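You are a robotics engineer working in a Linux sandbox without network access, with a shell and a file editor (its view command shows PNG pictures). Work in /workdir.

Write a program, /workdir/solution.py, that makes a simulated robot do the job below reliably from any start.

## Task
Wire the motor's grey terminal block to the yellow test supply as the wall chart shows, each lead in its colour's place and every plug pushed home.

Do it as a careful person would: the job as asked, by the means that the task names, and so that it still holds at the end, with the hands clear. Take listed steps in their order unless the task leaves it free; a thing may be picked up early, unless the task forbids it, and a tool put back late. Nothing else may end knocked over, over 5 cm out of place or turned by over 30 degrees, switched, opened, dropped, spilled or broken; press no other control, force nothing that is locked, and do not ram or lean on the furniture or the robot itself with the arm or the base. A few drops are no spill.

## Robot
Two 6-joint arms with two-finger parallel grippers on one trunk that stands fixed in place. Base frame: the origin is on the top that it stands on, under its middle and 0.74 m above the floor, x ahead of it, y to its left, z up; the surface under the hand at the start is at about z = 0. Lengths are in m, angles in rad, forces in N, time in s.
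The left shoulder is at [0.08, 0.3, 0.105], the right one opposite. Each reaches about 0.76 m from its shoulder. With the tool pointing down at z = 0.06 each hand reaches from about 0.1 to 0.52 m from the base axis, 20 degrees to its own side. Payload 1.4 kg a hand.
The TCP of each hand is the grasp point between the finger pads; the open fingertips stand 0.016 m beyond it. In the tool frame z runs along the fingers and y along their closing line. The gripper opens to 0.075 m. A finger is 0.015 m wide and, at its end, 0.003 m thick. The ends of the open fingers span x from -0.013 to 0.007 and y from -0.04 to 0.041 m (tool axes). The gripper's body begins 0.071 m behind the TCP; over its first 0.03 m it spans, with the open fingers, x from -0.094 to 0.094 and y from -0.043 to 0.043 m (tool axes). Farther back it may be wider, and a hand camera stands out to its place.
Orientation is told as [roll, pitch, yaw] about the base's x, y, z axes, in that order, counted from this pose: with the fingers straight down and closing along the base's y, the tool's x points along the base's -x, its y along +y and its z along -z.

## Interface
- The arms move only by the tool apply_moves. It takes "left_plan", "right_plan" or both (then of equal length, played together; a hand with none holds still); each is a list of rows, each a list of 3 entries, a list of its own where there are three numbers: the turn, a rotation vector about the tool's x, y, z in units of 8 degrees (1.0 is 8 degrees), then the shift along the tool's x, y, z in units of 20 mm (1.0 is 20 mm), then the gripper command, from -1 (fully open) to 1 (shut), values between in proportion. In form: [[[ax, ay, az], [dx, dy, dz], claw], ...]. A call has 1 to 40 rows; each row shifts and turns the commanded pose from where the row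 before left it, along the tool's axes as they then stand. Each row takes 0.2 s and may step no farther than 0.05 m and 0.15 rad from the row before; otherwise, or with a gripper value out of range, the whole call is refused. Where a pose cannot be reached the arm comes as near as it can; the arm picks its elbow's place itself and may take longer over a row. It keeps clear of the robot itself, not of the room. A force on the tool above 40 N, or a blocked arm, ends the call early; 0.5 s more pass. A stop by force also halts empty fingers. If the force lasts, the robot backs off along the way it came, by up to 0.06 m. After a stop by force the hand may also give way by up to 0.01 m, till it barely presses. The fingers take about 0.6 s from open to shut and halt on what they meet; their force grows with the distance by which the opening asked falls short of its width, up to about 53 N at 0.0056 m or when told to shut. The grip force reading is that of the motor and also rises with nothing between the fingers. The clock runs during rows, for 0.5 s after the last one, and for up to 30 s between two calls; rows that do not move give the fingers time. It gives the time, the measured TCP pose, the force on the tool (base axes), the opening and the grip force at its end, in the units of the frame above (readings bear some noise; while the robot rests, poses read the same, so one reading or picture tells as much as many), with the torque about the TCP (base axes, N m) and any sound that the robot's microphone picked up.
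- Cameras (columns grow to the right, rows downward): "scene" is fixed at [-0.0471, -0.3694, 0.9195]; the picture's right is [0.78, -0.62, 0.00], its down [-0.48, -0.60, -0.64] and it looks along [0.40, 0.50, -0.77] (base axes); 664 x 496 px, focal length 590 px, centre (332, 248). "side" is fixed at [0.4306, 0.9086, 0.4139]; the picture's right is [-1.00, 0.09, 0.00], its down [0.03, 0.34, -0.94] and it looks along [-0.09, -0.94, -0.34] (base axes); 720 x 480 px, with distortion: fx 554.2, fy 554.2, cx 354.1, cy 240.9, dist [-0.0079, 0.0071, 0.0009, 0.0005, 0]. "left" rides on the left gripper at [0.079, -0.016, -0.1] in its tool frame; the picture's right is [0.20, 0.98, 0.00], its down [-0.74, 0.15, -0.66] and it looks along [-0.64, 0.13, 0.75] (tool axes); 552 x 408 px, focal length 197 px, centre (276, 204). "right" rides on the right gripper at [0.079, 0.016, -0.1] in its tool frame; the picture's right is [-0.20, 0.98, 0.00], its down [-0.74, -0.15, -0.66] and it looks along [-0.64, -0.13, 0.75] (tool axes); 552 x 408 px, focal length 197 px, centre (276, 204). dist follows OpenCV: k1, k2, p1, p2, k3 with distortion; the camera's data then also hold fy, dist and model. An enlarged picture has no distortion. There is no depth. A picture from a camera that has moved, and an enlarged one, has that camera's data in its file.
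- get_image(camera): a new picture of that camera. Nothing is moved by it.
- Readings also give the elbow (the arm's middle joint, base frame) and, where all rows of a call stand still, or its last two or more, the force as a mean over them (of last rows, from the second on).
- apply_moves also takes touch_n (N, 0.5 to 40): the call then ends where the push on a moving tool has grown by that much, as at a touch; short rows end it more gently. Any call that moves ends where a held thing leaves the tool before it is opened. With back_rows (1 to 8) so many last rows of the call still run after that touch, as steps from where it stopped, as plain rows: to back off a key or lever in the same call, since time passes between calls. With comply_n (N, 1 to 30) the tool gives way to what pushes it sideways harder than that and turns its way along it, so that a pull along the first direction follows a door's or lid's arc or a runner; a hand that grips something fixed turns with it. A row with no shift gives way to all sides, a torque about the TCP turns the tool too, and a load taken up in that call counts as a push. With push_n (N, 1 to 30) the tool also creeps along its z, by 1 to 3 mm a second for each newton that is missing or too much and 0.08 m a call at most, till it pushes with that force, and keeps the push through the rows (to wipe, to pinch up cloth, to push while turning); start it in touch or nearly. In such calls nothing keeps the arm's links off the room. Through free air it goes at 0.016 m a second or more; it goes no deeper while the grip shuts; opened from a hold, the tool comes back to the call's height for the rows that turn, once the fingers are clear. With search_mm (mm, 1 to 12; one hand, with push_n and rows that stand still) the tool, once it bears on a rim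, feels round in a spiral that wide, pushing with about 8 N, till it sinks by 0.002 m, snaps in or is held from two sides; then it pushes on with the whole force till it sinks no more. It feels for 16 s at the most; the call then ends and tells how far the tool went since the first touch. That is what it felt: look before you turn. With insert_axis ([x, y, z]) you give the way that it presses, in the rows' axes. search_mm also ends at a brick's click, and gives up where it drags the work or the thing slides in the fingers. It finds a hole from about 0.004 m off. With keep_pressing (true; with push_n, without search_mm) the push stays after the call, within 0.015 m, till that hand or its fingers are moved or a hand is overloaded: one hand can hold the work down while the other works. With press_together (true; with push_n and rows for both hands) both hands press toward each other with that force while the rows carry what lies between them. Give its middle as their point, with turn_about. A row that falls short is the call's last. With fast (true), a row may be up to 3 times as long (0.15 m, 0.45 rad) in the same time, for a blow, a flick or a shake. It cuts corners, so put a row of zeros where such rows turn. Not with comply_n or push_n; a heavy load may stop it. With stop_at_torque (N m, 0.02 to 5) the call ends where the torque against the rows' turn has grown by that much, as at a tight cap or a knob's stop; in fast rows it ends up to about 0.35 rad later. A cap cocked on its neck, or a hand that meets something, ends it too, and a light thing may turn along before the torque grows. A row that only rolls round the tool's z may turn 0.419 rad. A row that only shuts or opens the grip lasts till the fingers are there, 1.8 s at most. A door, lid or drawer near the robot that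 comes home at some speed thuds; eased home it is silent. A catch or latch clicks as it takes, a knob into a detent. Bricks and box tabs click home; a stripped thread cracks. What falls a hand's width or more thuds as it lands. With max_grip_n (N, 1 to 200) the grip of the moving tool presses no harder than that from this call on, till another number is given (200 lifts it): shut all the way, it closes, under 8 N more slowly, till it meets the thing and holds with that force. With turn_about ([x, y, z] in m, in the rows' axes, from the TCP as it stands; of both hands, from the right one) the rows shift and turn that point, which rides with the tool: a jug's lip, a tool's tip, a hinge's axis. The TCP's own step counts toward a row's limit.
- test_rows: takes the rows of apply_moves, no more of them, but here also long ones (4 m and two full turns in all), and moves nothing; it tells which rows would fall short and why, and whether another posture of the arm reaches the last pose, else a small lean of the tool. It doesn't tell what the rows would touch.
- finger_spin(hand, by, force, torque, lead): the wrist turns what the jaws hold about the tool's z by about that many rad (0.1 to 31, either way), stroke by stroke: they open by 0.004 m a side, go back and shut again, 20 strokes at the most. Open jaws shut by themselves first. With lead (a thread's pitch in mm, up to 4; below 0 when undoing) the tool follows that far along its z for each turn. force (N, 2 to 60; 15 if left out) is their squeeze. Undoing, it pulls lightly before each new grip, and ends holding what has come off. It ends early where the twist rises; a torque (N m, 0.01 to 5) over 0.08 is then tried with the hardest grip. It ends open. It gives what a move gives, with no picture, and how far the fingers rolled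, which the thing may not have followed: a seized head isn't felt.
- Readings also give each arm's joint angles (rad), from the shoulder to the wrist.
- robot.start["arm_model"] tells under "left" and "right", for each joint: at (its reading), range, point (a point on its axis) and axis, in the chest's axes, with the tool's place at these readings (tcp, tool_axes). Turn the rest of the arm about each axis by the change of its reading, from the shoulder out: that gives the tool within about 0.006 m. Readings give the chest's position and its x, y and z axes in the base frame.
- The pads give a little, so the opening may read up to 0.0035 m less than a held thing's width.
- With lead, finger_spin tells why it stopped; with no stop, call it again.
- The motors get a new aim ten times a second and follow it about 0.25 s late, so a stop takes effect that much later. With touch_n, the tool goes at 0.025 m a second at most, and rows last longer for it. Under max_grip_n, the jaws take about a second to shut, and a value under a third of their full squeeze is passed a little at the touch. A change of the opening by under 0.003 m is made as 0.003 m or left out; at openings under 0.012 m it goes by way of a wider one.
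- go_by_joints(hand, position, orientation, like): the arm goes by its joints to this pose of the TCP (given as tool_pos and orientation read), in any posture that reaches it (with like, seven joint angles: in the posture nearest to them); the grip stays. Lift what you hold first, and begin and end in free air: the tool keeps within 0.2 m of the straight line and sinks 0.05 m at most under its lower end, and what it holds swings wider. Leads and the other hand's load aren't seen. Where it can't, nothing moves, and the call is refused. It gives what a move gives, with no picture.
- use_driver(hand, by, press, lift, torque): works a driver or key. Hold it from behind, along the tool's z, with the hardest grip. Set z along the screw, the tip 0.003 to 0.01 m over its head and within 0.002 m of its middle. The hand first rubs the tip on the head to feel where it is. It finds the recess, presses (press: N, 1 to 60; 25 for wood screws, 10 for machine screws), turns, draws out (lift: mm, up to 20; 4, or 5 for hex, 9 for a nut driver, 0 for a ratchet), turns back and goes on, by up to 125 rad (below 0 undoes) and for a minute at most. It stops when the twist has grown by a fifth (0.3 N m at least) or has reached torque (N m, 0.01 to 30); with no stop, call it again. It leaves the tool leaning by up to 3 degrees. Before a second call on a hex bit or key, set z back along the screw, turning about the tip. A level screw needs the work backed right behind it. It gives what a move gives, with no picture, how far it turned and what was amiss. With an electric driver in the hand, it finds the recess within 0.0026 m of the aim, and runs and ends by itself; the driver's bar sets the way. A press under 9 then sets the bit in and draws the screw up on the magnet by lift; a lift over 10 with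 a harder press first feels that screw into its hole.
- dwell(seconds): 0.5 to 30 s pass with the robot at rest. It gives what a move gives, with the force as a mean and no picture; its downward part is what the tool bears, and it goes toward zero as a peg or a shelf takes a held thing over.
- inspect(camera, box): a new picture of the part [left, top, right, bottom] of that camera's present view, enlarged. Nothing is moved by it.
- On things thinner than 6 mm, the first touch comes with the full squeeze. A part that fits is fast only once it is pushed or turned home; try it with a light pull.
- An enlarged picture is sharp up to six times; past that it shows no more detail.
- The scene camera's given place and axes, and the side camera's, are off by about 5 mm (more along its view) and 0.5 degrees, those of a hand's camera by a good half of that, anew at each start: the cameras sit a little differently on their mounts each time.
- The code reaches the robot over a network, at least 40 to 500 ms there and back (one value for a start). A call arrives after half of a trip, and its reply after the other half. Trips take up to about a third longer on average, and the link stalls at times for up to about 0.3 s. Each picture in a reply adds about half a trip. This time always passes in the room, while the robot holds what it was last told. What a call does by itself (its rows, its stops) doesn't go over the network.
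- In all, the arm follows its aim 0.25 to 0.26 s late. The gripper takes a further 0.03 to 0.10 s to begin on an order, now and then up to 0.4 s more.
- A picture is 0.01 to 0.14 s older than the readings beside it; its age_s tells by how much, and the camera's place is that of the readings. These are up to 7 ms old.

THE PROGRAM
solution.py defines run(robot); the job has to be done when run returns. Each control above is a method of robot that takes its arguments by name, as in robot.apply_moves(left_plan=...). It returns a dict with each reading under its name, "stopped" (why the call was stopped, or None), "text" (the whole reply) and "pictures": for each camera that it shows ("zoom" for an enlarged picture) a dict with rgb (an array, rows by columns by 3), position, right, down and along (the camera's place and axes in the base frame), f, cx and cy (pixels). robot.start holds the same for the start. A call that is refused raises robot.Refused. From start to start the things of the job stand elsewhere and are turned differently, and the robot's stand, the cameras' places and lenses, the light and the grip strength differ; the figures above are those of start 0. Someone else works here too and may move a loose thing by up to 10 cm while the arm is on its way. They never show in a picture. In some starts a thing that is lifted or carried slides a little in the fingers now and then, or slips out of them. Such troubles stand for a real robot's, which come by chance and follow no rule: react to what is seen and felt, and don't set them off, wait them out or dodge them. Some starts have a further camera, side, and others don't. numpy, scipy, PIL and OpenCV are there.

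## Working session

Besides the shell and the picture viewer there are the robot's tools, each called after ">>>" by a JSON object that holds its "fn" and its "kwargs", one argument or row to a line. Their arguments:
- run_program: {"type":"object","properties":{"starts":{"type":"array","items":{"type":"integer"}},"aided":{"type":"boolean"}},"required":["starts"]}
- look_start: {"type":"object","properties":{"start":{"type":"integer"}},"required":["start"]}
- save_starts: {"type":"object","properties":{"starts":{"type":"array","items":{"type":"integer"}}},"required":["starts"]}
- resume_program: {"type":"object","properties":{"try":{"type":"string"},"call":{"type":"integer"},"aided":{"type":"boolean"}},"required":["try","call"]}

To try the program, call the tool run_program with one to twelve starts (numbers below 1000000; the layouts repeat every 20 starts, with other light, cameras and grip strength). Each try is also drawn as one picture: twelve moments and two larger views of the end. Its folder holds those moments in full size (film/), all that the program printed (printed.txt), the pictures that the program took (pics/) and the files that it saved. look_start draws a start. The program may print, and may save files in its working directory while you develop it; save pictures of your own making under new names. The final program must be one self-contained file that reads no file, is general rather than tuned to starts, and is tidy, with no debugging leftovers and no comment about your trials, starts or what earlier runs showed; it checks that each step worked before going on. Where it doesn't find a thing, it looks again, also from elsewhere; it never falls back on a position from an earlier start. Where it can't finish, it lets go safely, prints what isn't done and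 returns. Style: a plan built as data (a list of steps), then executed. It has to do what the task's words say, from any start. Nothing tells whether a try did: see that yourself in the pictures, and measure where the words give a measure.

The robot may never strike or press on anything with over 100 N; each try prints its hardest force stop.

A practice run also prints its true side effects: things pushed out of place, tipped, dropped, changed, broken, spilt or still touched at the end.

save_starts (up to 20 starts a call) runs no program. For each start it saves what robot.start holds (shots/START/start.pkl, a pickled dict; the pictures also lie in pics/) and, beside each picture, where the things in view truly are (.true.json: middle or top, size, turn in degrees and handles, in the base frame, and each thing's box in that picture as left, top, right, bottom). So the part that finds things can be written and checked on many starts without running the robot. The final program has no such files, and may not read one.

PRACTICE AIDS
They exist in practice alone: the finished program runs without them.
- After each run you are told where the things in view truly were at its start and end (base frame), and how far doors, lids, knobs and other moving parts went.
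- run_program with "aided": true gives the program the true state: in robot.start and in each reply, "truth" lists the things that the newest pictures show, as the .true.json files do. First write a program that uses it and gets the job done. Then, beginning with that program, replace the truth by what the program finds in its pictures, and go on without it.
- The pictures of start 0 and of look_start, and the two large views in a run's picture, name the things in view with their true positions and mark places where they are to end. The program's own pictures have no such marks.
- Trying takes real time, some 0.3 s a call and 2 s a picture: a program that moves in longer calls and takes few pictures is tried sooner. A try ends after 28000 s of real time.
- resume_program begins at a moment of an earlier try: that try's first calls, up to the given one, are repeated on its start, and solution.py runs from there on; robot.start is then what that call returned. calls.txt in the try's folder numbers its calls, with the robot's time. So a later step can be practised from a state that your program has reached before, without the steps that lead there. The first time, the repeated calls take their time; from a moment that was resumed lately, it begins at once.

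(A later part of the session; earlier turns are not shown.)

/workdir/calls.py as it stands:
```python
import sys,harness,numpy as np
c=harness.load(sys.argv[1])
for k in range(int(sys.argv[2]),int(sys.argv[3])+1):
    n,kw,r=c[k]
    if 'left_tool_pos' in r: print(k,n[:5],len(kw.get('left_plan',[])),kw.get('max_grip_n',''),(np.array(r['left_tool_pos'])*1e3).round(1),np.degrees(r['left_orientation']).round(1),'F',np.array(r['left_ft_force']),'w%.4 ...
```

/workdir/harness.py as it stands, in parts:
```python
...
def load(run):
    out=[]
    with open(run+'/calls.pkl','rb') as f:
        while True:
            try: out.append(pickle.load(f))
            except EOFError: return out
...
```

```bash
cd /workdir; ls runs/018_start21 runs/018_start21/film; ls runs; du -sh runs; ls shots/1 shots/1/pics; cat fits.py mont.py
```

```text
runs/018_start21:
calls.pkl
calls.txt
dev.txt
film
film.png
fits.pkl
pics
printed.txt
solution.py

runs/018_start21/film:
00_0s.png
01_38s.png
02_76s.png
03_116s.png
04_167s.png
05_235s.png
06_372s.png
07_515s.png
08_670s.png
09_784s.png
10_919s.png
11_1026s.png
002_start3
003_start0
004_start0
004_start1
004_start2
004_start3
005_start1
006_start1
007_start1
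008_start0
008_start1
009_start1
010_start1
011_start1
012_start1
015_start21
015_start24
016_start20
016_start22
016_start23
016_start25
016_start26
016_start27
016_start28
016_start29
017_start21
017_start25
018_start21
018_start25
762M	runs
shots/1:
pics
start.pkl

shots/1/pics:
000_left.json
000_left.png
000_left.true.json
000_right.json
000_right.png
000_right.true.json
000_scene.json
000_scene.png
000_scene.true.json
000_side.json
000_side.png
000_side.true.json
"""draw logged fits: python3 fits.py run kinds [from to]"""
import sys,pickle,harness,cv2,numpy as np
from solution import *
def tile(ims,cols,out='v/a.png',scale=1):
    ims=[cv2.resize(i,None,fx=scale,fy=scale,interpolation=cv2.INTER_AREA) for i in ims]
    h=max(i.shape[0] for i in ims); w=max(i.shape[1] for i in ims); W=np.zeros((h*((len(ims)+cols-1)//cols),w*cols,3),np.uint8)
    for k,i in enumerate(ims): W[k//cols*h:k//cols*h+i.shape[0],k%cols*w:k%cols*w+i.shape[1]]=i
    cv2.imwrite(out,W[...,::-1])
def dots(im,v,P,c=(255,0,255)):
    for u in v.project(np.atleast_2d(P)): cv2.circle(im,tuple(int(np.clip(x,-999,2000)*8) for x in u),9,c,-1,cv2.LINE_AA,3)
def draw(v,p):
    im=v.rgb.copy()
    for e in (flanks(v.place,p.along(0),p.along(BODY_LENGTH),BODY_RADIUS,9),cap(v.place,p.along(0),-p.axis,BODY_RADIUS,7),cap(v.place,p.along(BODY_LENGTH),p.axis,BODY_RADIUS,7),flanks(v.place,p.along(.039),p.along(.046),PIN_RADIUS,3),cap(v.place,p.tip(),p.axis,TIP_RADIUS,3)): dots(im,v,e[0])
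    if p.boss is not None: dots(im,v,p.outlet())
    return im
class Run:
    def __init__(s,run):
        s.calls=harness.load(run); s.files=harness.pic_files(run,s.calls); s.pics=[c[2]['pictures']['zoom'] for c in s.calls if c[0]=='inspect']; s.fits=[]
        with open(run+'/fits.pkl','rb') as f:
            while 1:
                try: s.fits.append(pickle.load(f))
                except EOFError: break
    def view(s,no,place=None,axes=None):
        v=View(dict(s.pics[no],rgb=cv2.imread(s.files[no])[...,::-1].copy())); v.no=no
        return v if place is None else v.moved(place,axes)
def label(im,t):
    im=np.ascontiguousarray(im); cv2.putText(im,t,(3,20),0,0.7,(0,0,0),4); cv2.putText(im,t,(3,20),0,0.7,(255,255,255),1); return im
if __name__=='__main__':
    ims=[]; lo,hi=(int(sys.argv[3]),int(sys.argv[4])) if len(sys.argv)>3 else (0,9999)
    for run in sys.argv[1].split(','):
      R=Run(run)
      if sys.argv[2]=='pics': ims+=[label(R.view(k).rgb,str(k)) for k in range(lo,min(hi+1,len(R.pics)))]
      for name,vs,r,q in R.fits:
        if name in sys.argv[2].split(',') and lo<=vs[-1][0]<=hi:
            v=R.view(*vs[-1])
            if name=='fit_socket': im=v.rgb.copy(); dots(im,v,r+DISC_RADIUS*level(np.arange(16)*np.pi/8))
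            else: im=draw(v,Plug(*r))
            ims.append(label(im[:,110:-110],'%d %.2f'%(v.no,q)))
    n=len(ims); w=ims[0].shape[1]; sc=min(1,(1800*1100/(n*w*408))**.5); tile(ims,int(1800/(w*sc)),scale=sc)
import sys
from PIL import Image, ImageDraw
def montage(files,out,cols=2,scale=1.0):
    ims=[Image.open(f).convert('RGB') for f in files]
    ims=[i.resize((int(i.width*scale),int(i.height*scale)),Image.LANCZOS) if scale!=1 else i for i in ims]
    w=max(i.width for i in ims); h=max(i.height for i in ims)
    W=Image.new('RGB',(cols*w,h*((len(ims)+cols-1)//cols)))
    d=ImageDraw.Draw(W)
    for k,i in enumerate(ims):
        W.paste(i,((k%cols)*w,(k//cols)*h))
        d.text(((k%cols)*w+3,(k//cols)*h+3),files[k].split('/')[-1],fill=(255,0,255))
    W.save(out)
if __name__=='__main__':
    montage(sys.argv[4:],sys.argv[1],int(sys.argv[2]),float(sys.argv[3]))
```

```bash
cd /workdir; cat runs/018_start25/dev.txt | cut -c1-200 | grep -vE 'plan_grasp|examine  ->' | head -260
```

```text
[2 t2 p0] > find_row (<<run_path>.Row object at 0x7f822a1057f0> ([0.3974 0.3569 0.0385]))
[4 t4 p1] > find_row (<<run_path>.Row object at 0x7f8229aa6210> ([0.4275 0.1293 0.055 ]))
[6 t7 p2] > calibrate ()
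[30 t47 p14] > survey ()
[58 t85 p32] {'brown': [[82, 161], [168, -109]], 'blue': [[107, 449], [347, 126]], 'black': [[159, 201], [211, -39]], 'green': [[131, 319], [404, 289], [134, 297]]}
[58 t85 p32] > find_racks ((V14 V15 V16 V17 V18) (. . . . .))
[76 t119 p40] [array([0.2577, 0.0184, 0.0246, 0.0182]), array([0.2533, 0.4455, 0.0262, 0.0131])] 66 [-0.      0.0065  0.0041  0.043   0.0528  0.0182  0.0058  0.0023  0.0571  0.0137] [ 0.0027 -0.0016  
[76 t119 p40] > examine (brown [0.0818 0.1614 0.0045])
[83 t133 p43]  fit_plug ((V40 V41 V42) (. . .) [0.0818 0.1614 0.0045]) -> (Plug([ 83. 161.  11.] ax[ 1.    0.07 -0.02] boss[ 0.1 -1.   0. ]) 0.9094 1.919116) 
[83 t133 p43] > examine (brown [ 0.1676 -0.1093  0.0047])
[90 t148 p46]  fit_plug ((V43 V44 V45) (. . .) [ 0.1676 -0.1093  0.0047]) -> (Plug([ 170. -107.    9.] ax[ 0.36  0.93 -0.  ] boss[ 0.9 -0.4  0. ]) 0.8431 2.18049) 
[90 t148 p46] > pick (brown Find(Plug([ 83. 161.   6.] ax[ 1.    0.07 -0.  ] boss[ 0.1 -1.   0. ]) Grasp(c0.34 o0.026 t90)))
[91 t149 p46]  TROUBLE in pick there is no free way
[91 t149 p46] TROUBLE there is no free way
[91 t149 p46] > let_go ()
[94 t153 p46] > survey ()
[122 t189 p64] {'brown': [[169, -109], [82, 160]], 'blue': [[349, 127], [106, 451]], 'black': [[159, 202], [211, -39]], 'green': [[131, 320], [406, 291], [134, 295]]}
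[122 t189 p64] > examine (brown [ 0.169  -0.1087  0.0048])
[129 t207 p67]  fit_plug ((V64 V65 V66) (. . .) [ 0.169  -0.1087  0.0048]) -> (Plug([ 169. -107.    9.] ax[0.36 0.93 0.  ] boss[ 0.9 -0.4  0.2]) 0.8983 2.0165298) 
[129 t207 p67] > examine (brown [0.082  0.1603 0.0046])
[136 t221 p70]  fit_plug ((V67 V68 V69) (. . .) [0.082  0.1603 0.0046]) -> (Plug([ 83. 160.  12.] ax[ 1.    0.08 -0.01] boss[ 0.1 -1.   0. ]) 0.8993 1.8879415) 
[136 t221 p70] > pick (brown Find(Plug([ 83. 160.   6.] ax[ 1.    0.08 -0.  ] boss[ 0.1 -1.   0. ]) Grasp(c0.34 o0.026 t90)))
[140 t228 p71]  refit_plug (V70 . Plug([ 83. 160.   6.] ax[ 1.    0.08 -0.  ] boss[ 0.1 -1.   0. ])) -> (Plug([ 84. 158.   6.] ax[1.   0.09 0.  ] boss[ 0.1 -1.   0. ]) 1.0843909) 
[142 t232 p71]   trim () -> False at [ 0.   0.4 26.9]
[145 t236 p71]   trim () -> True at [-0.3  0.3  6.2]
[147 t240 p71]  close_on ([-1.7712 -0.4127  2.5908  0.9635  0.     -1.2835] 20) -> 0.0122 
[148 t242 p71] > turn_upright (F1)
[148 t242 p71]  > pivot (0.2793)
[148 t242 p71]   TROUBLE in pivot there is no free way
[148 t242 p71] TROUBLE there is no free way
[148 t242 p71] > let_go ()
[151 t246 p71] > survey ()
[176 t279 p87] {'brown': [[83, 162], [172, -107]], 'blue': [[348, 127], [106, 450]], 'black': [[160, 202], [217, -28]], 'green': [[131, 320], [405, 291], [134, 296]]}
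[176 t279 p87] > examine (blue [0.3485 0.1274 0.0092])
[183 t298 p90]  fit_plug ((V87 V88 V89) (. . .) [0.3485 0.1274 0.0092]) -> (Plug([349. 125.   7.] ax[ 0.34 -0.94 -0.  ] boss[-0.9 -0.3  0.2]) 0.907 2.1203616) 
[183 t298 p90] > examine (blue [0.1058 0.4499 0.009 ])
[190 t310 p93]  fit_plug ((V90 V91 V92) (. . .) [0.1058 0.4499 0.009 ]) -> (Plug([104. 450.  11.] ax[ 0.8  -0.6  -0.04] boss[-0.6 -0.8  0. ]) 0.8957 1.7631447) 
[190 t310 p93] > pick (blue Find(Plug([104. 450.   6.] ax[ 0.8 -0.6 -0. ] boss[-0.6 -0.8  0. ]) Grasp(c0.34 o0.026 t90)))
[194 t317 p94]  refit_plug (V93 . Plug([104. 450.   6.] ax[ 0.8 -0.6 -0. ] boss[-0.6 -0.8  0. ])) -> (Plug([104. 452.   6.] ax[ 0.81 -0.59  0.  ] boss[-0.6 -0.8  0. ]) 1.0782642) 
[198 t323 p94]   trim () -> True at [-1.1 -1.5 26.2]
[203 t328 p94]   trim () -> True at [-0.5 -1.   6.5]
[205 t332 p94]  close_on ([ 1.5668 -0.2537  2.4908  0.9046  0.      0.9405] 20) -> 0.0118 
[206 t334 p94] > turn_upright (N)
[206 t334 p94]  > pivot (0.2793)
[223 t358 p95]  fit_held ((V94) (.)) -> (Held(a0.3 rear[-2.2  0.5  7.9] tip[-1.9  0.9 56.9]) 0.8878) 
[223 t358 p95]  > pivot (0.2793)
[240 t381 p96]  fit_held ((V95) (.)) -> (Held(a18.3 rear[-2.9  0.8  7.9] tip[12.5  0.5 54.5]) 0.868) 
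[240 t381 p96] > insert (N)
[244 t388 p97]  fit_held ((V96) (.)) -> (Held(a18.8 rear[-3.2  0.8  8.2] tip[12.5  0.5 54.6]) 0.9111) 
[245 t388 p98]  fit_socket (V97 [0.4033 0.3843 0.0549] 0.008) -> ([0.4039 0.3824 0.0549] 0.70066386) 
[247 t391 p99]  fit_held ((V96 V98) (. .)) -> (Held(a18.7 rear[-3.2  0.8  8.2] tip[12.5  0.5 54.7]) 0.9088) 
[248 t391 p100]  fit_socket (V99 [0.4039 0.3824 0.0549] 0.008) -> ([0.4038 0.3823 0.0549] 0.75804144) 
[249 t393 p100]  trim () -> False at [ 1.5  0.8 19.8]
[250 t394 p100]  nod () -> None at [404.  383.    0.1]
[251 t394 p101]  fit_held ((V96 V98 V100) (. . .)) -> (Held(a18.5 rear[-2.9  0.8  7.9] tip[12.6  0.5 54.4]) 0.8855) 
[252 t394 p102]  fit_socket (V101 [0.4038 0.3823 0.0549] 0.008) -> ([0.404  0.3825 0.0549] 0.79471326) 
[254 t397 p102]  trim () -> True at [1.  0.5 7.5]
[255 t397 p103]  fit_socket (V102 [0.404  0.3825 0.0549] 0.008) -> ([0.4038 0.3835 0.0549] 0.7911456) 
[258 t400 p103]  trim () -> True at [1.4 0.2 7.6]
[259 t400 p104]  fit_socket (V103 [0.4038 0.3835 0.0549] 0.008) -> ([0.404  0.3833 0.0549] 0.780111) 
[260 t402 p104]  trim () -> False at [1.1 0.4 7.6]
[261 t404 p104]  nod () -> None at [403.6 383.4   2.9]
[266 t409 p105]  push ((8 13 16 16)) -> False tip [-0.5 -0.8 -2. ] F [1.7, 0.0, 16.5]
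[266 t409 p105]  fit_socket (V104 [0.404  0.3833 0.0549] 0.005) -> ([0.4036 0.3826 0.0549] 0.804414) 
[268 t412 p105]  push ((5 0)) -> False tip [-0.1 -0.3  0.7] F [0.9, 0.3, 1.5]
[270 t415 p105]  nod () -> None at [404.4 383.5   1.3]
[271 t415 p106]  fit_socket (V105 [0.404  0.3833 0.0549] 0.008) -> ([0.4038 0.384  0.0549] 0.78018445) 
[276 t420 p106]  trim () -> True at [ 0.7 -0.   5.5]
[277 t420 p107]  fit_socket (V106 [0.4038 0.384  0.0549] 0.008) -> ([0.4037 0.3836 0.0549] 0.800211) 
[278 t422 p107]  trim () -> False at [1.  0.3 5.5]
[279 t423 p107]  nod () -> None at [402.1 385.7   0.2]
[283 t428 p108]   ! apply_moves ['heard: snap']
[283 t428 p108]  push ((8 13 16 16)) -> True tip [ -0.7  -1.3 -16.8] F [0.7, 0.8, 13.9]
[289 t436 p108]  push ((20 24 27 30 32)) -> False tip [ -3.8  -1.4 -29.9] F [0.6, 0.6, 33.9]
[294 t444 p108]  push ((15 6 0 -3 0)) -> False tip [ -0.4  -0.7 -19.6] F [-3.1, -0.4, -2.3]
[294 t444 p108]  TROUBLE in insert the plug does not snap home
[294 t444 p108] TROUBLE the plug does not snap home
[294 t444 p108] > let_go ()
[297 t447 p108] > survey ()
[325 t485 p126] {'brown': [[84, 162], [168, -109]], 'blue': [[322, 139]], 'black': [[159, 201], [211, -39]], 'green': [[131, 320], [406, 289], [135, 295]]}
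[325 t485 p126] > examine (blue [0.3218 0.1394 0.0064])
[332 t503 p129]  fit_plug ((V126 V127 V128) (. . .) [0.3218 0.1394 0.0064]) -> (Plug([321. 140.   8.] ax[ 0.46 -0.89 -0.  ] boss[-0.9 -0.5  0. ]) 0.8824 2.1315572) 
[332 t503 p129] > pick (blue Find(Plug([321. 140.   6.] ax[ 0.46 -0.89 -0.  ] boss[-0.9 -0.5  0. ]) Grasp(c0.60 o0.026 t-82)))
[336 t509 p130]  refit_plug (V129 . Plug([321. 140.   6.] ax[ 0.46 -0.89 -0.  ] boss[-0.9 -0.5  0. ])) -> (Plug([322. 141.   6.] ax[ 0.5  -0.87  0.  ] boss[-0.9 -0.5  0. ]) 1.0826199) 
[339 t514 p130]   trim () -> True at [-1.   0.3 27.3]
[342 t518 p130]   trim () -> True at [-1.  -0.   7.5]
[344 t522 p130]  close_on ([-0.5606  0.2109  2.0174  0.7977 -0.0616 -0.4879] 20) -> 0.0118 
[345 t523 p130] > turn_upright (B2)
[345 t523 p130]  > pivot (0.2793)
[362 t548 p131]  fit_held ((V130) (.)) -> (Held(a10.1 rear[-2.   0.3  8.3] tip[ 6.6  1.6 56.5]) 0.8355) 
[362 t548 p131] > insert (B2)
[366 t558 p132]  fit_held ((V131) (.)) -> (Held(a17.1 rear[-3.3  0.7  5.7] tip[11.1  0.3 52.5]) 0.9043) 
[367 t558 p133]  fit_socket (V132 [0.4057 0.0954 0.0386] 0.008) -> ([0.4057 0.0959 0.0386] 1.0) 
[371 t565 p134]  fit_held ((V131 V133) (. .)) -> (Held(a17.1 rear[-3.3  0.7  5.6] tip[11.1  0.3 52.5]) 0.9056) 
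[372 t565 p135]  fit_socket (V134 [0.4057 0.0959 0.0386] 0.008) -> ([0.4061 0.097  0.0386] 1.0) 
[380 t574 p135]  trim () -> True at [ 1.6 -0.9 19.1]
[381 t576 p135]  nod () -> None at [406.1  96.9  -2. ]
[382 t576 p136]  fit_held ((V131 V133 V135) (. . .)) -> (Held(a17.6 rear[-3.5  0.8  5.8] tip[11.3  0.3 52.5]) 0.9057) 
[383 t576 p137]  fit_socket (V136 [0.4061 0.097  0.0386] 0.008) -> ([0.4057 0.0965 0.0386] 0.8996441) 
[390 t584 p137]  trim () -> True at [ 1.3 -0.4  5.3]
[391 t584 p138]  fit_socket (V137 [0.4057 0.0965 0.0386] 0.008) -> ([0.4057 0.0964 0.0386] 0.90636444) 
[395 t588 p138]  trim () -> True at [0.8 0.1 5.4]
[396 t588 p139]  fit_socket (V138 [0.4057 0.0964 0.0386] 0.008) -> ([0.4056 0.0964 0.0386] 0.90505487) 
[400 t592 p139]  trim () -> True at [ 0.9 -0.2  5.3]
[401 t592 p140]  fit_socket (V139 [0.4056 0.0964 0.0386] 0.008) -> ([0.4059 0.0965 0.0386] 0.9113086) 
[402 t593 p140]  trim () -> False at [ 0.5 -0.3  5.3]
[403 t595 p140]  nod () -> None at [405.2  96.7   3. ]
[408 t601 p141]  push ((8 13 16 16)) -> False tip [-0.2  0.5 -2.1] F [0.5, -0.9, 16.7]
[408 t601 p141]  fit_socket (V140 [0.4059 0.0965 0.0386] 0.005) -> ([0.4056 0.0972 0.0386] 0.8955943) 
[410 t605 p141]  push ((5 0)) -> False tip [ 0.1 -0.7  0.9] F [1.5, 0.5, 2.1]
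[412 t607 p141]  nod () -> None at [405.5  95.5  -2.8]
[413 t607 p142]  fit_socket (V141 [0.4059 0.0965 0.0386] 0.008) -> ([0.4055 0.0949 0.0386] 0.8985364) 
[423 t617 p142]  trim () -> True at [ 0.  -0.   1.6]
[424 t617 p143]  fit_socket (V142 [0.4055 0.0949 0.0386] 0.008) -> ([0.4058 0.0962 0.0386] 0.92438096) 
[427 t621 p143]  trim () -> True at [ 0.2 -0.4  1.4]
[428 t621 p144]  fit_socket (V143 [0.4058 0.0962 0.0386] 0.008) -> ([0.4063 0.0966 0.0386] 0.91924) 
[433 t626 p144]  trim () -> True at [ 0.  -0.   1.3]
[434 t626 p145]  fit_socket (V144 [0.4063 0.0966 0.0386] 0.008) -> ([0.4054 0.0955 0.0386] 0.90518665) 
[440 t632 p145]  trim () -> True at [ 0.2 -0.4  1.6]
[441 t634 p145]  nod () -> None at [404.8  93.8   1.4]
[445 t639 p146]   ! apply_moves ['heard: snap']
[445 t639 p146]  push ((8 13 16 16)) -> True tip [ -0.6   0.4 -18.5] F [2.5, -0.7, 13.0]
[451 t647 p146]  push ((20 24 27 30 32)) -> False tip [ -3.5   3.3 -31.7] F [0.3, -0.6, 33.1]
[456 t656 p146]  push ((15 6 0 -3 0)) -> False tip [ -0.2  -0.2 -19.6] F [-2.0, 1.2, -2.7]
[456 t656 p146]  TROUBLE in insert the plug does not snap home
[456 t656 p146] TROUBLE the plug does not snap home
[456 t656 p146] > let_go ()
[459 t660 p146] > survey ()
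[487 t698 p164] {'brown': [[83, 162], [169, -109]], 'blue': [], 'black': [[159, 202], [212, -40], [54, 533]], 'green': [[130, 320], [134, 295], [409, 294]]}
[487 t698 p164] > examine (black [0.1591 0.2016 0.0091])
[494 t712 p167]  fit_plug ((V164 V165 V166) (. . .) [0.1591 0.2016 0.0091]) -> (Plug([158. 200.   9.] ax[ 0.73 -0.69 -0.  ] boss[-0.7 -0.7  0.2]) 0.8664 1.9274849) 
[494 t712 p167] > examine (black [ 0.2115 -0.0398  0.0149])
[501 t726 p170]  fit_plug ((V167 V168 V169) (. . .) [ 0.2115 -0.0398  0.0149]) -> (Plug([216. -29.   7.] ax[ 0.29  0.96 -0.  ] boss[ 0.9 -0.3  0.2]) 0.7947 1.9839215) 
[501 t726 p170] > pick (black Find(Plug([216. -29.   6.] ax[ 0.29  0.96 -0.  ] boss[ 0.9 -0.3  0.2]) Grasp(c1.86 o0.026 t90)))
[505 t732 p171]  refit_plug (V170 . Plug([216. -29.   6.] ax[ 0.29  0.96 -0.  ] boss[ 0.9 -0.3  0.2])) -> (Plug([216. -29.   6.] ax[0.3  0.95 0.  ] boss[ 0.9 -0.3  0.2]) 1.0277984) 
[512 t741 p171]   trim () -> True at [-9.   3.1 22.9]
[516 t745 p171]   trim () -> True at [-1.8  0.8  5.3]
[518 t749 p171]  close_on ([-1.3451  0.4142  1.8008  0.7454  0.2998 -0.5553] 20) -> 0.0118 
[519 t751 p171] > turn_upright (F2)
[519 t751 p171]  > pivot (0.2793)
[536 t772 p172]  fit_held ((V171) (.)) -> (Held(a87.8 rear[-6.2  0.6 11.5] tip[42.7 -0.1 13.4]) 0.7405) 
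[536 t772 p172]  > pivot (0.2793)
[553 t794 p173]  fit_held ((V172) (.)) -> (Held(a87.6 rear[-6.2  0.4 11.6] tip[42.7  0.  13.6]) 0.7361) 
[553 t794 p173]  > pivot (0.2793)
[570 t816 p174]  fit_held ((V173) (.)) -> (Held(a10.7 rear[-1.3  0.3  5.5] tip[ 7.8  0.2 53.6]) 0.956) 
[570 t816 p174] > insert (F2)
[574 t827 p175]  fit_held ((V174) (.)) -> (Held(a16.9 rear[-4.3  0.5  7.1] tip[10.   0.5 54. ]) 0.4875) 
[575 t827 p176]  fit_socket (V175 [0.4051 0.1794 0.0386] 0.008) -> ([0.406  0.1803 0.0386] 0.4109424) 
[577 t830 p177]  fit_held ((V174 V176) (. .)) -> (Held(a17.0 rear[-4.3  0.5  7.2] tip[10.   0.4 54.1]) 0.5945) 
[578 t830 p178]  fit_socket (V177 [0.406  0.1803 0.0386] 0.008) -> ([0.4054 0.1789 0.0386] 0.521462) 
[589 t842 p178]  trim () -> True at [ 1.1 -0.5 17.9]
[590 t844 p178]  nod () -> None at [404.6 178.8   1. ]
[591 t844 p179]  fit_held ((V174 V176 V178) (. . .)) -> (Held(a16.9 rear[-4.1  0.4  6.8] tip[10.2  0.4 53.7]) 0.6429) 
[592 t844 p180]  fit_socket (V179 [0.4054 0.1789 0.0386] 0.008) -> ([0.4051 0.1784 0.0386] 0.5860119) 
[602 t854 p180]  trim () -> True at [ 0.3 -0.2  7. ]
[603 t854 p181]  fit_socket (V180 [0.4051 0.1784 0.0386] 0.008) -> ([0.4054 0.1789 0.0386] 0.59079474) 
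[612 t863 p181]  trim () -> True at [ 0.8 -0.7  6.6]
[613 t863 p182]  fit_socket (V181 [0.4054 0.1789 0.0386] 0.008) -> ([0.4053 0.1793 0.0386] 0.5806238) 
[617 t868 p182]  trim () -> True at [ 0.8 -0.7  6.7]
[618 t868 p183]  fit_socket (V182 [0.4053 0.1793 0.0386] 0.008) -> ([0.4053 0.1792 0.0386] 0.581026) 
[619 t869 p183]  trim () -> False at [ 0.7 -1.   6.7]
[620 t871 p183]  nod () -> None at [404.1 179.3   2.9]
[625 t876 p184]  push ((8 13 16 16)) -> False tip [ -0.1  -1.1 -12.7] F [2.1, -1.1, 15.5]
[627 t879 p184]   ! apply_moves ['heard: snap']
[627 t879 p184]  push ((20 24 27 30 32)) -> True tip [ -2.5  -1.2 -21.5] F [2.0, -0.7, 21.7]
[632 t886 p184]  push ((15 6 0 -3 0)) -> False tip [ -1.   -1.3 -16.9] F [0.1, -0.2, -0.7]
[632 t886 p184]  > let_go ()
[635 t890 p184] DONE F2
[635 t890 p184] > survey ()
[663 t932 p202] {'brown': [[118, 143], [267, -43]], 'blue': [], 'black': [[158, 199]], 'green': [[130, 320], [133, 300], [411, 293]]}
[663 t932 p202] > examine (black [0.1581 0.1985 0.0094])
[670 t946 p205]  fit_plug ((V202 V203 V204) (. . .) [0.1581 0.1985 0.0094]) -> (Plug([157. 197.   9.] ax[ 0.96 -0.27  0.01] boss[-0.3 -0.9  0.2]) 0.8846 2.0413475) 
[670 t946 p205] > pick (black Find(Plug([157. 197.   6.] ax[ 0.96 -0.27  0.  ] boss[-0.3 -0.9  0.2]) Grasp(c0.87 o0.026 t-75)))
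[674 t953 p206]  refit_plug (V205 . Plug([157. 197.   6.] ax[ 0.96 -0.27  0.  ] boss[-0.3 -0.9  0.2])) -> (Plug([159. 197.   6.] ax[ 0.96 -0.27  0.  ] boss[-0.3 -0.9  0.2]) 0.9387035) 
[681 t962 p206]   trim () -> True at [-0.9 -2.1 26.8]
[688 t970 p206]   trim () -> True at [-0.8 -0.2  4.5]
[690 t973 p206]  close_on ([-0.866  -0.6052  2.6587  0.8699  0.1459  0.5799] 20) -> 0.0118 
[691 t975 p206] > turn_upright (B1)
[691 t975 p206]  > pivot (0.2793)
[708 t998 p207]  fit_held ((V206) (.)) -> (Held(a44.8 rear[-10.4  -1.4   1.9] tip[24.1  0.7 36.7]) 0.4545) 
[708 t998 p207]  > pivot (0.2793)
[725 t1019 p208]  fit_held ((V207) (.)) -> (Held(a-34.0 rear[4.9 0.2 7.9] tip[-22.4  -2.   48.5]) 0.535) 
[725 t1019 p208]  > pivot (0.2793)
[742 t1040 p209]  fit_held ((V208) (.)) -> (Held(a76.0 rear[-11.3   1.1   6.5] tip[36.2 -1.  18.4]) 0.4694) 
[742 t1040 p209]  TROUBLE in turn_upright the plug does not turn upright
[742 t1040 p209] TROUBLE the plug does not turn upright
[742 t1040 p209] > let_go ()
[745 t1044 p209] > survey ()
[773 t1082 p227] {'brown': [[137, 22], [270, -40]], 'blue': [], 'black': [[277, 68]], 'green': [[130, 320], [409, 293], [133, 300]]}
[773 t1082 p227] > examine (green [0.1301 0.3196 0.009 ])
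[775 t1087 p227]   ! apply_moves ["left hand out of reach, approached as far as the arm can: row 8 (row 8: the arm would meet the robot's body; short by 0.017 m and 0.122 rad)"]
[782 t1097 p230]  fit_plug ((V227 V228 V229) (. . .) [0.1301 0.3196 0.009 ]) -> (Plug([130. 320.   9.] ax[-0.15  0.99  0.01] boss[1.  0.1 0.2]) 0.9203 1.7791831) 
[782 t1097 p230] > examine (green [0.409  0.2934 0.0176])
[789 t1108 p233]  fit_plug ((V230 V231 V232) (. . .) [0.409  0.2934 0.0176]) -> (Plug([422. 292.   7.] ax[-0.31 -0.95  0.08] boss[-0.9  0.3  0. ]) 0.8061 1.2542459) 
[789 t1108 p233] > pick (green Find(Plug([130. 320.   6.] ax[-0.15  0.99  0.  ] boss[1.  0.1 0.2]) Grasp(c1.13 o0.026 t75)))
[792 t1118 p233]   ! apply_moves ["left hand out of reach, approached as far as the arm can: row 2 (row 2: the arm would meet the robot's body; short by 0.004 m and 0.0 rad)"]
[793 t1118 p233]  TROUBLE in pick the arm stopped: out of reach
[793 t1118 p233] TROUBLE the arm stopped: out of reach
[793 t1118 p233] > let_go ()
[796 t1122 p233] > survey ()
[824 t1160 p251] {'brown': [[135, 23], [270, -40]], 'blue': [], 'black': [[277, 69]], 'green': [[130, 320], [410, 294], [133, 300]]}
[824 t1160 p251] > examine (green [0.13   0.32   0.0086])
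[826 t1165 p251]   ! apply_moves ["left hand out of reach, approached as far as the arm can: row 8 (row 8: the arm would meet the robot's body; short by 0.014 m and 0.105 rad)"]
[833 t1176 p254]  fit_plug ((V251 V252 V253) (. . .) [0.13   0.32   0.0086]) -> (Plug([130. 320.   9.] ax[-0.15  0.99 -0.  ] boss[1.  0.1 0.2]) 0.9211 1.7743036) 
[833 t1176 p254] > examine (green [0.4104 0.2935 0.0163])
[840 t1187 p257]  fit_plug ((V254 V255 V256) (. . .) [0.4104 0.2935 0.0163]) -> (Plug([422. 292.   6.] ax[-0.3  -0.95  0.06] boss[-0.9  0.3  0.2]) 0.8741 1.3208635) 
[840 t1187 p257] > pick (green Find(Plug([130. 320.   6.] ax[-0.15  0.99 -0.  ] boss[1.  0.1 0.2]) Grasp(c1.13 o0.026 t75)))
[843 t1196 p257]   ! apply_moves ["left hand out of reach, approached as far as the arm can: row 3 (row 3: the arm would meet the robot's body; short by 0.017 m and 0.0 rad)"]
[844 t1197 p257]  TROUBLE in pick the arm stopped: out of reach
[844 t1197 p257] TROUBLE the arm stopped: out of reach
[844 t1197 p257] > let_go ()
[847 t1201 p257] > survey ()
[875 t1239 p275] {'brown': [[137, 24], [270, -40]], 'blue': [], 'black': [[277, 68]], 'green': [[131, 320], [410, 294], [133, 300]]}
```

View /workdir/runs/018_start21/film.png

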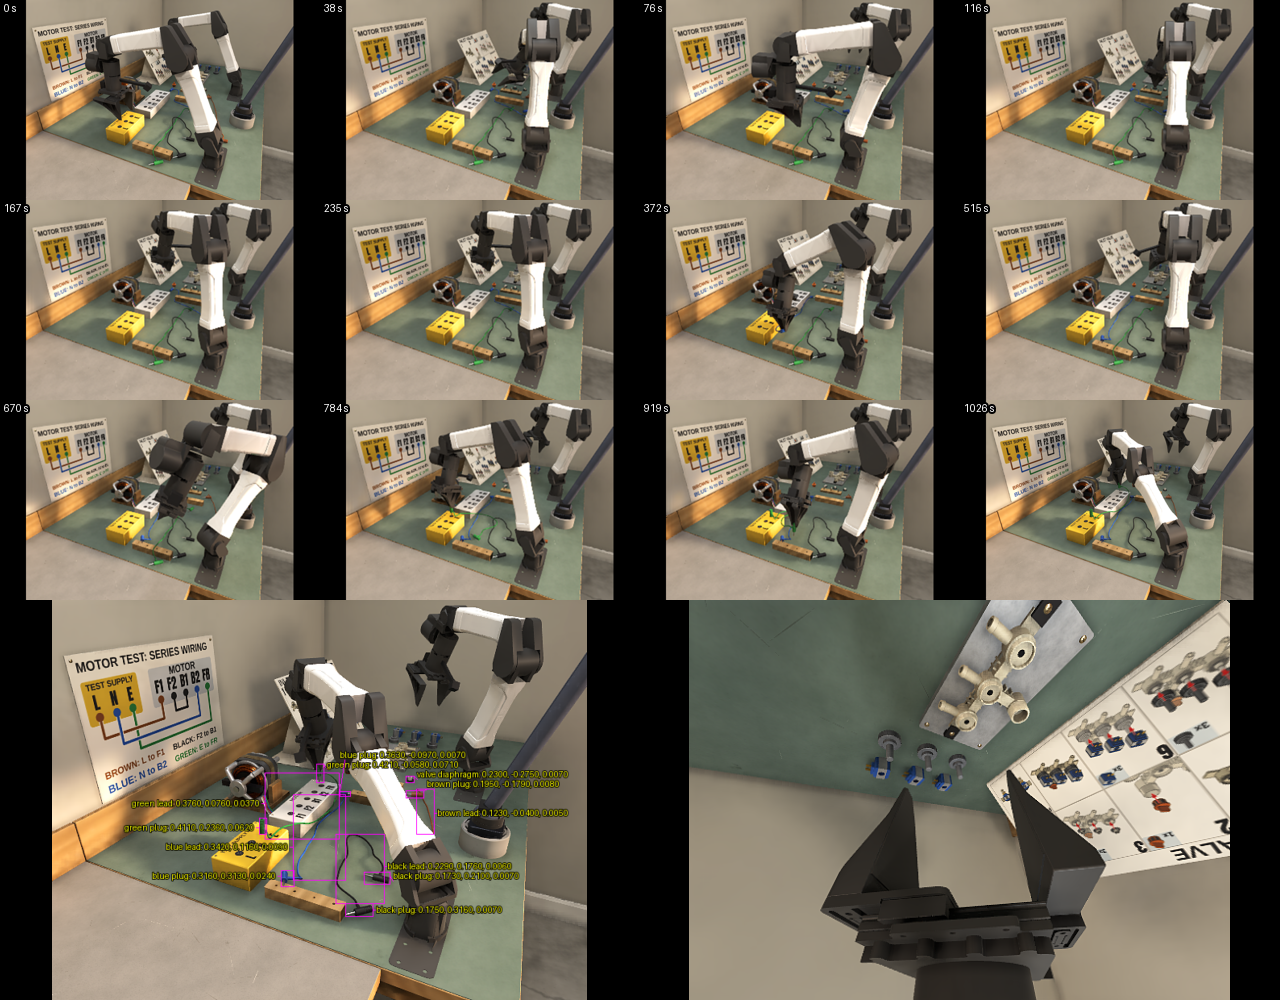

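```bash
cd /workdir; python3 calls.py runs/018_start21 611 660 | cut -c1-150; python3 - <<'E'
import harness,numpy as np
c=harness.load('runs/018_start21')
for k in (617,622,626,631,641,652): print(k,np.array(c[k][2]['left_joint angles']))
print(c[631][2]['text'])
E
stat -c '%y %n' runs/016_start2*/solution.py runs/016_start2*/film.png runs/018*/solution.py runs/018*/film.png; tail -2 runs/016_start20/calls.txt
```

```text
611 apply 8  [416.4 -44.7 108.8] [  1.7 -25.9 -90.7] F [ 5.6 -3.6  2.3] w0.0114 g60.1
614 apply 1  [415.2 -45.4 108.7] [  1.4 -26.1 -90.7] F [ 3.1 -2.3  0.5] w0.0114 g60.1
615 apply 1  [416.8 -43.8 109.5] [  1.5 -25.8 -90.5] F [-4.1  2.3 -2.2] w0.0114 g60.1
616 apply 1  [415.9 -44.8 110. ] [  1.2 -26.2 -90.5] F [-4.5  2.  -1.1] w0.0114 g59.7
617 apply 1  [415.8 -44.2 111.5] [  1.2 -26.1 -90.5] F [-0.6  0.   0.6] w0.0114 g60.2
618 apply 5  [415.6 -44.8  99.2] [ -0.1 -25.1 -89.9] F [-2.9  1.3 -0.7] w0.0114 g59.4
621 apply 1  [418.4 -45.5 100.8] [  0.7 -25.2 -90.1] F [ 2.4 -2.8  2.1] w0.0114 g60.3
622 apply 1  [416.9 -43.5 101.2] [  0.2 -24.9 -89.8] F [ 2.1 -1.8  0.7] w0.0114 g60.1
623 apply 1  [418.2 -46.  106.1] [  0.5 -25.6 -90.1] F [-5.4  4.1 -3.6] w0.0114 g59.6
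624 apply 1  [417.  -43.6 109. ] [  0.3 -25.1 -90. ] F [-2.1  0.1 -1.6] w0.0114 g60.2
625 apply 1  [420.  -46.5 113.1] [  1.  -25.7 -90.2] F [ 0.8 -1.1 -0.2] w0.0114 g60.3
626 apply 1  [417.1 -44.  115.4] [  0.2 -25.1 -89.9] F [-1.4  0.8  0.1] w0.0114 g60.2
627 apply 1  [420.5 -46.7 119.9] [  1.  -25.7 -90.2] F [-5.7  4.3 -4. ] w0.0114 g59.8
628 apply 1  [417.8 -44.2 121.8] [  0.3 -25.2 -89.9] F [ 0.6  0.1 -0.5] w0.0114 g59.8
629 apply 1  [418.4 -44.5 123.9] [  0.4 -25.3 -90. ] F [-2.1  1.4 -1.2] w0.0114 g60.3
630 apply 1  [419.  -45.2 127.6] [  0.5 -25.5 -90. ] F [-3.7  2.7 -2.9] w0.0114 g59.9
631 apply 1  [418.9 -44.7 127.8] [  0.4 -25.4 -90. ] F [-2.7  2.  -1.9] w0.0114 g60.2
633 apply 1  [418.8 -44.7 131.2] [  0.4 -25.6 -90. ] F [-3.4  1.6 -2.3] w0.0114 g59.7
634 apply 1  [418.8 -44.1 133.1] [  0.5 -25.7 -90. ] F [-2.4  1.4 -1.7] w0.0114 g60.2
635 apply 1  [419.1 -45.1 136.9] [  0.6 -26.1 -90.1] F [ 4.4 -4.1  1.8] w0.0114 g59.7
636 apply 1  [417.1 -44.1 140.1] [  0.3 -25.8 -90. ] F [-5.4  3.8 -2.9] w0.0114 g59.7
637 apply 1  [421.8 -46.4 143.5] [  1.4 -26.7 -90.4] F [ 2.5 -1.4  0.8] w0.0114 g59.8
638 apply 1  [417.  -43.2 144.4] [  0.3 -26.1 -89.9] F [ 1.4 -0.7  0.7] w0.0114 g59.8
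639 apply 1  [418.2 -44.3 147. ] [  0.6 -26.3 -90.1] F [-5.5  4.2 -3. ] w0.0114 g60.7
640 apply 1  [417.2 -43.2 148.5] [  0.5 -26.2 -90. ] F [ 0.9 -0.7  0.2] w0.0114 g60.1
641 apply 1  [417. -43. 153.] [  0.8 -26.4 -90.1] F [-4.6  4.5 -3.2] w0.0114 g59.9
643 apply 1  [415.1 -41.7 151. ] [  0.1 -26.1 -89.8] F [ 3.3 -1.7 -0.8] w0.0114 g60.4
644 apply 1  [416.8 -43.7 154.3] [  0.5 -26.7 -90.1] F [ 2.4 -3.2  1.6] w0.0114 g60.1
645 apply 1  [415.8 -42.4 151.7] [  0.1 -26.3 -89.9] F [-2.   1.5 -1.7] w0.0114 g59.6
646 apply 1  [418.1 -44.6 160. ] [  1.3 -27.3 -90.4] F [ 1.4 -2.3  1.2] w0.0114 g59.9
647 apply 1  [414.5 -40.8 150.1] [ -0.5 -25.9 -89.6] F [ 4.6 -4.   2.1] w0.0114 g60.1
648 apply 1  [416.6 -43.1 150. ] [ -0.1 -26.3 -89.8] F [-3.3  3.6 -1.3] w0.0114 g59.9
649 apply 1  [419.9 -45.9 154.1] [  1.  -27.1 -90.3] F [0.8 0.1 0. ] w0.0114 g60.7
650 apply 1  [415.5 -42.  147.8] [ -0.7 -25.8 -89.5] F [ 3.8 -2.7  2.3] w0.0114 g59.6
651 apply 1  [416.6 -43.7 150.8] [ -0.3 -26.4 -89.7] F [-1.4 -0.2  0.4] w0.0114 g60.2
652 apply 1  [416.4 -43.3 148.8] [ -0.5 -26.3 -89.6] F [-1.7  2.  -1.1] w0.0114 g59.9
654 apply 1  [418.3 -44.7 152. ] [  0.1 -26.8 -89.9] F [-1.4  0.9 -0.9] w0.0114 g60.0
655 apply 1  [416.4 -42.3 148. ] [ -0.8 -26.1 -89.5] F [ 2.  -2.1  0. ] w0.0114 g59.4
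656 apply 1  [417.5 -43.7 146. ] [ -0.7 -26.2 -89.5] F [-0.9  1.1 -1.5] w0.0114 g60.1
657 apply 1  [417.  -43.1 144.5] [ -1.  -25.9 -89.3] F [-2.6  2.  -1.3] w0.0114 g60.1
658 apply 14  [417.5 -43.6  91.8] [ -6.1 -21.5 -87.3] F [-1.8  1.1  0.4] w0.0114 g59.7
660 apply 4  [417.3 -42.9  90.9] [ -5.9 -21.5 -87.4] F [ 0.6 -0.7  7.5] w0.0114 g59.9
617 [ 0.723  0.745  0.     0.86   1.21   1.246 -0.799]
622 [ 0.723  0.777  0.     0.843  1.222  1.253 -0.798]
626 [ 0.721  0.801  0.     0.744  1.295  1.25  -0.798]
631 [ 0.719  0.833  0.     0.637  1.365  1.248 -0.799]
641 [ 0.716  0.883  0.     0.438  1.496  1.237 -0.799]
652 [ 0.712  0.929  0.     0.363  1.541  1.225 -0.799]
t: 950.8
left_tool_pos: [0.4189, -0.0447, 0.1278]
left_orientation: [0.007, -0.444, -1.571]
left_ft_force: [-2.7, 2.0, -1.9]
left_moment: [-0.06, -0.03, 0.0]
left_grip_width: 0.0114
left_gripper_force: 60.2
left_joint angles: [0.719, 0.833, 0.0, 0.637, 1.365, 1.248, -0.799]
left_elbow: [0.222, 0.158, 0.283]
right_tool_pos: [0.2284, -0.4421, 0.2]
right_orientation: [0.0, -0.402, -0.7]
right_ft_force: [0.1, 0.0, 0.5]
right_moment: [0.01, 0.0, -0.01]
right_grip_width: 0.075
right_gripper_force: 0.1
right_joint angles: [-0.702, -0.349, 0.0, 1.815, 1.274, 1.569, -0.002]
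right_elbow: [0.006, -0.2551, 0.3529]
left joints allow a turn about the tool's z of: [1.222, -0.524]
chest position: [-0.0, 0.0001, 0.105]
chest axes: [[1.0, 0.0, 0.0], [0.0, 1.0, 0.0], [0.0, 0.0, 1.0]]
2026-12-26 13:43:58.758816126 +0000 runs/016_start20/solution.py
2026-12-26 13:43:54.417971235 +0000 runs/016_start22/solution.py
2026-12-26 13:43:53.859969928 +0000 runs/016_start23/solution.py
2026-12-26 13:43:54.164352150 +0000 runs/016_start25/solution.py
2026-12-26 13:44:19.979370481 +0000 runs/016_start26/solution.py
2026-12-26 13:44:21.526880259 +0000 runs/016_start27/solution.py
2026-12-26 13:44:24.058441248 +0000 runs/016_start28/solution.py
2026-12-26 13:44:18.053283226 +0000 runs/016_start29/solution.py
1970-01-01 00:00:00.000000000 +0000 runs/016_start20/film.png
1970-01-01 00:00:00.000000000 +0000 runs/016_start22/film.png
1970-01-01 00:00:00.000000000 +0000 runs/016_start23/film.png
1970-01-01 00:00:00.000000000 +0000 runs/016_start25/film.png
1970-01-01 00:00:00.000000000 +0000 runs/016_start26/film.png
1970-01-01 00:00:00.000000000 +0000 runs/016_start27/film.png
1970-01-01 00:00:00.000000000 +0000 runs/016_start28/film.png
1970-01-01 00:00:00.000000000 +0000 runs/016_start29/film.png
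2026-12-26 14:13:34.090795528 +0000 runs/018_start21/solution.py
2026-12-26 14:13:34.746626189 +0000 runs/018_start25/solution.py
1970-01-01 00:00:00.000000000 +0000 runs/018_start21/film.png
1970-01-01 00:00:00.000000000 +0000 runs/018_start25/film.png
107 165.4 s apply_moves
108 167.1 s apply_moves
```

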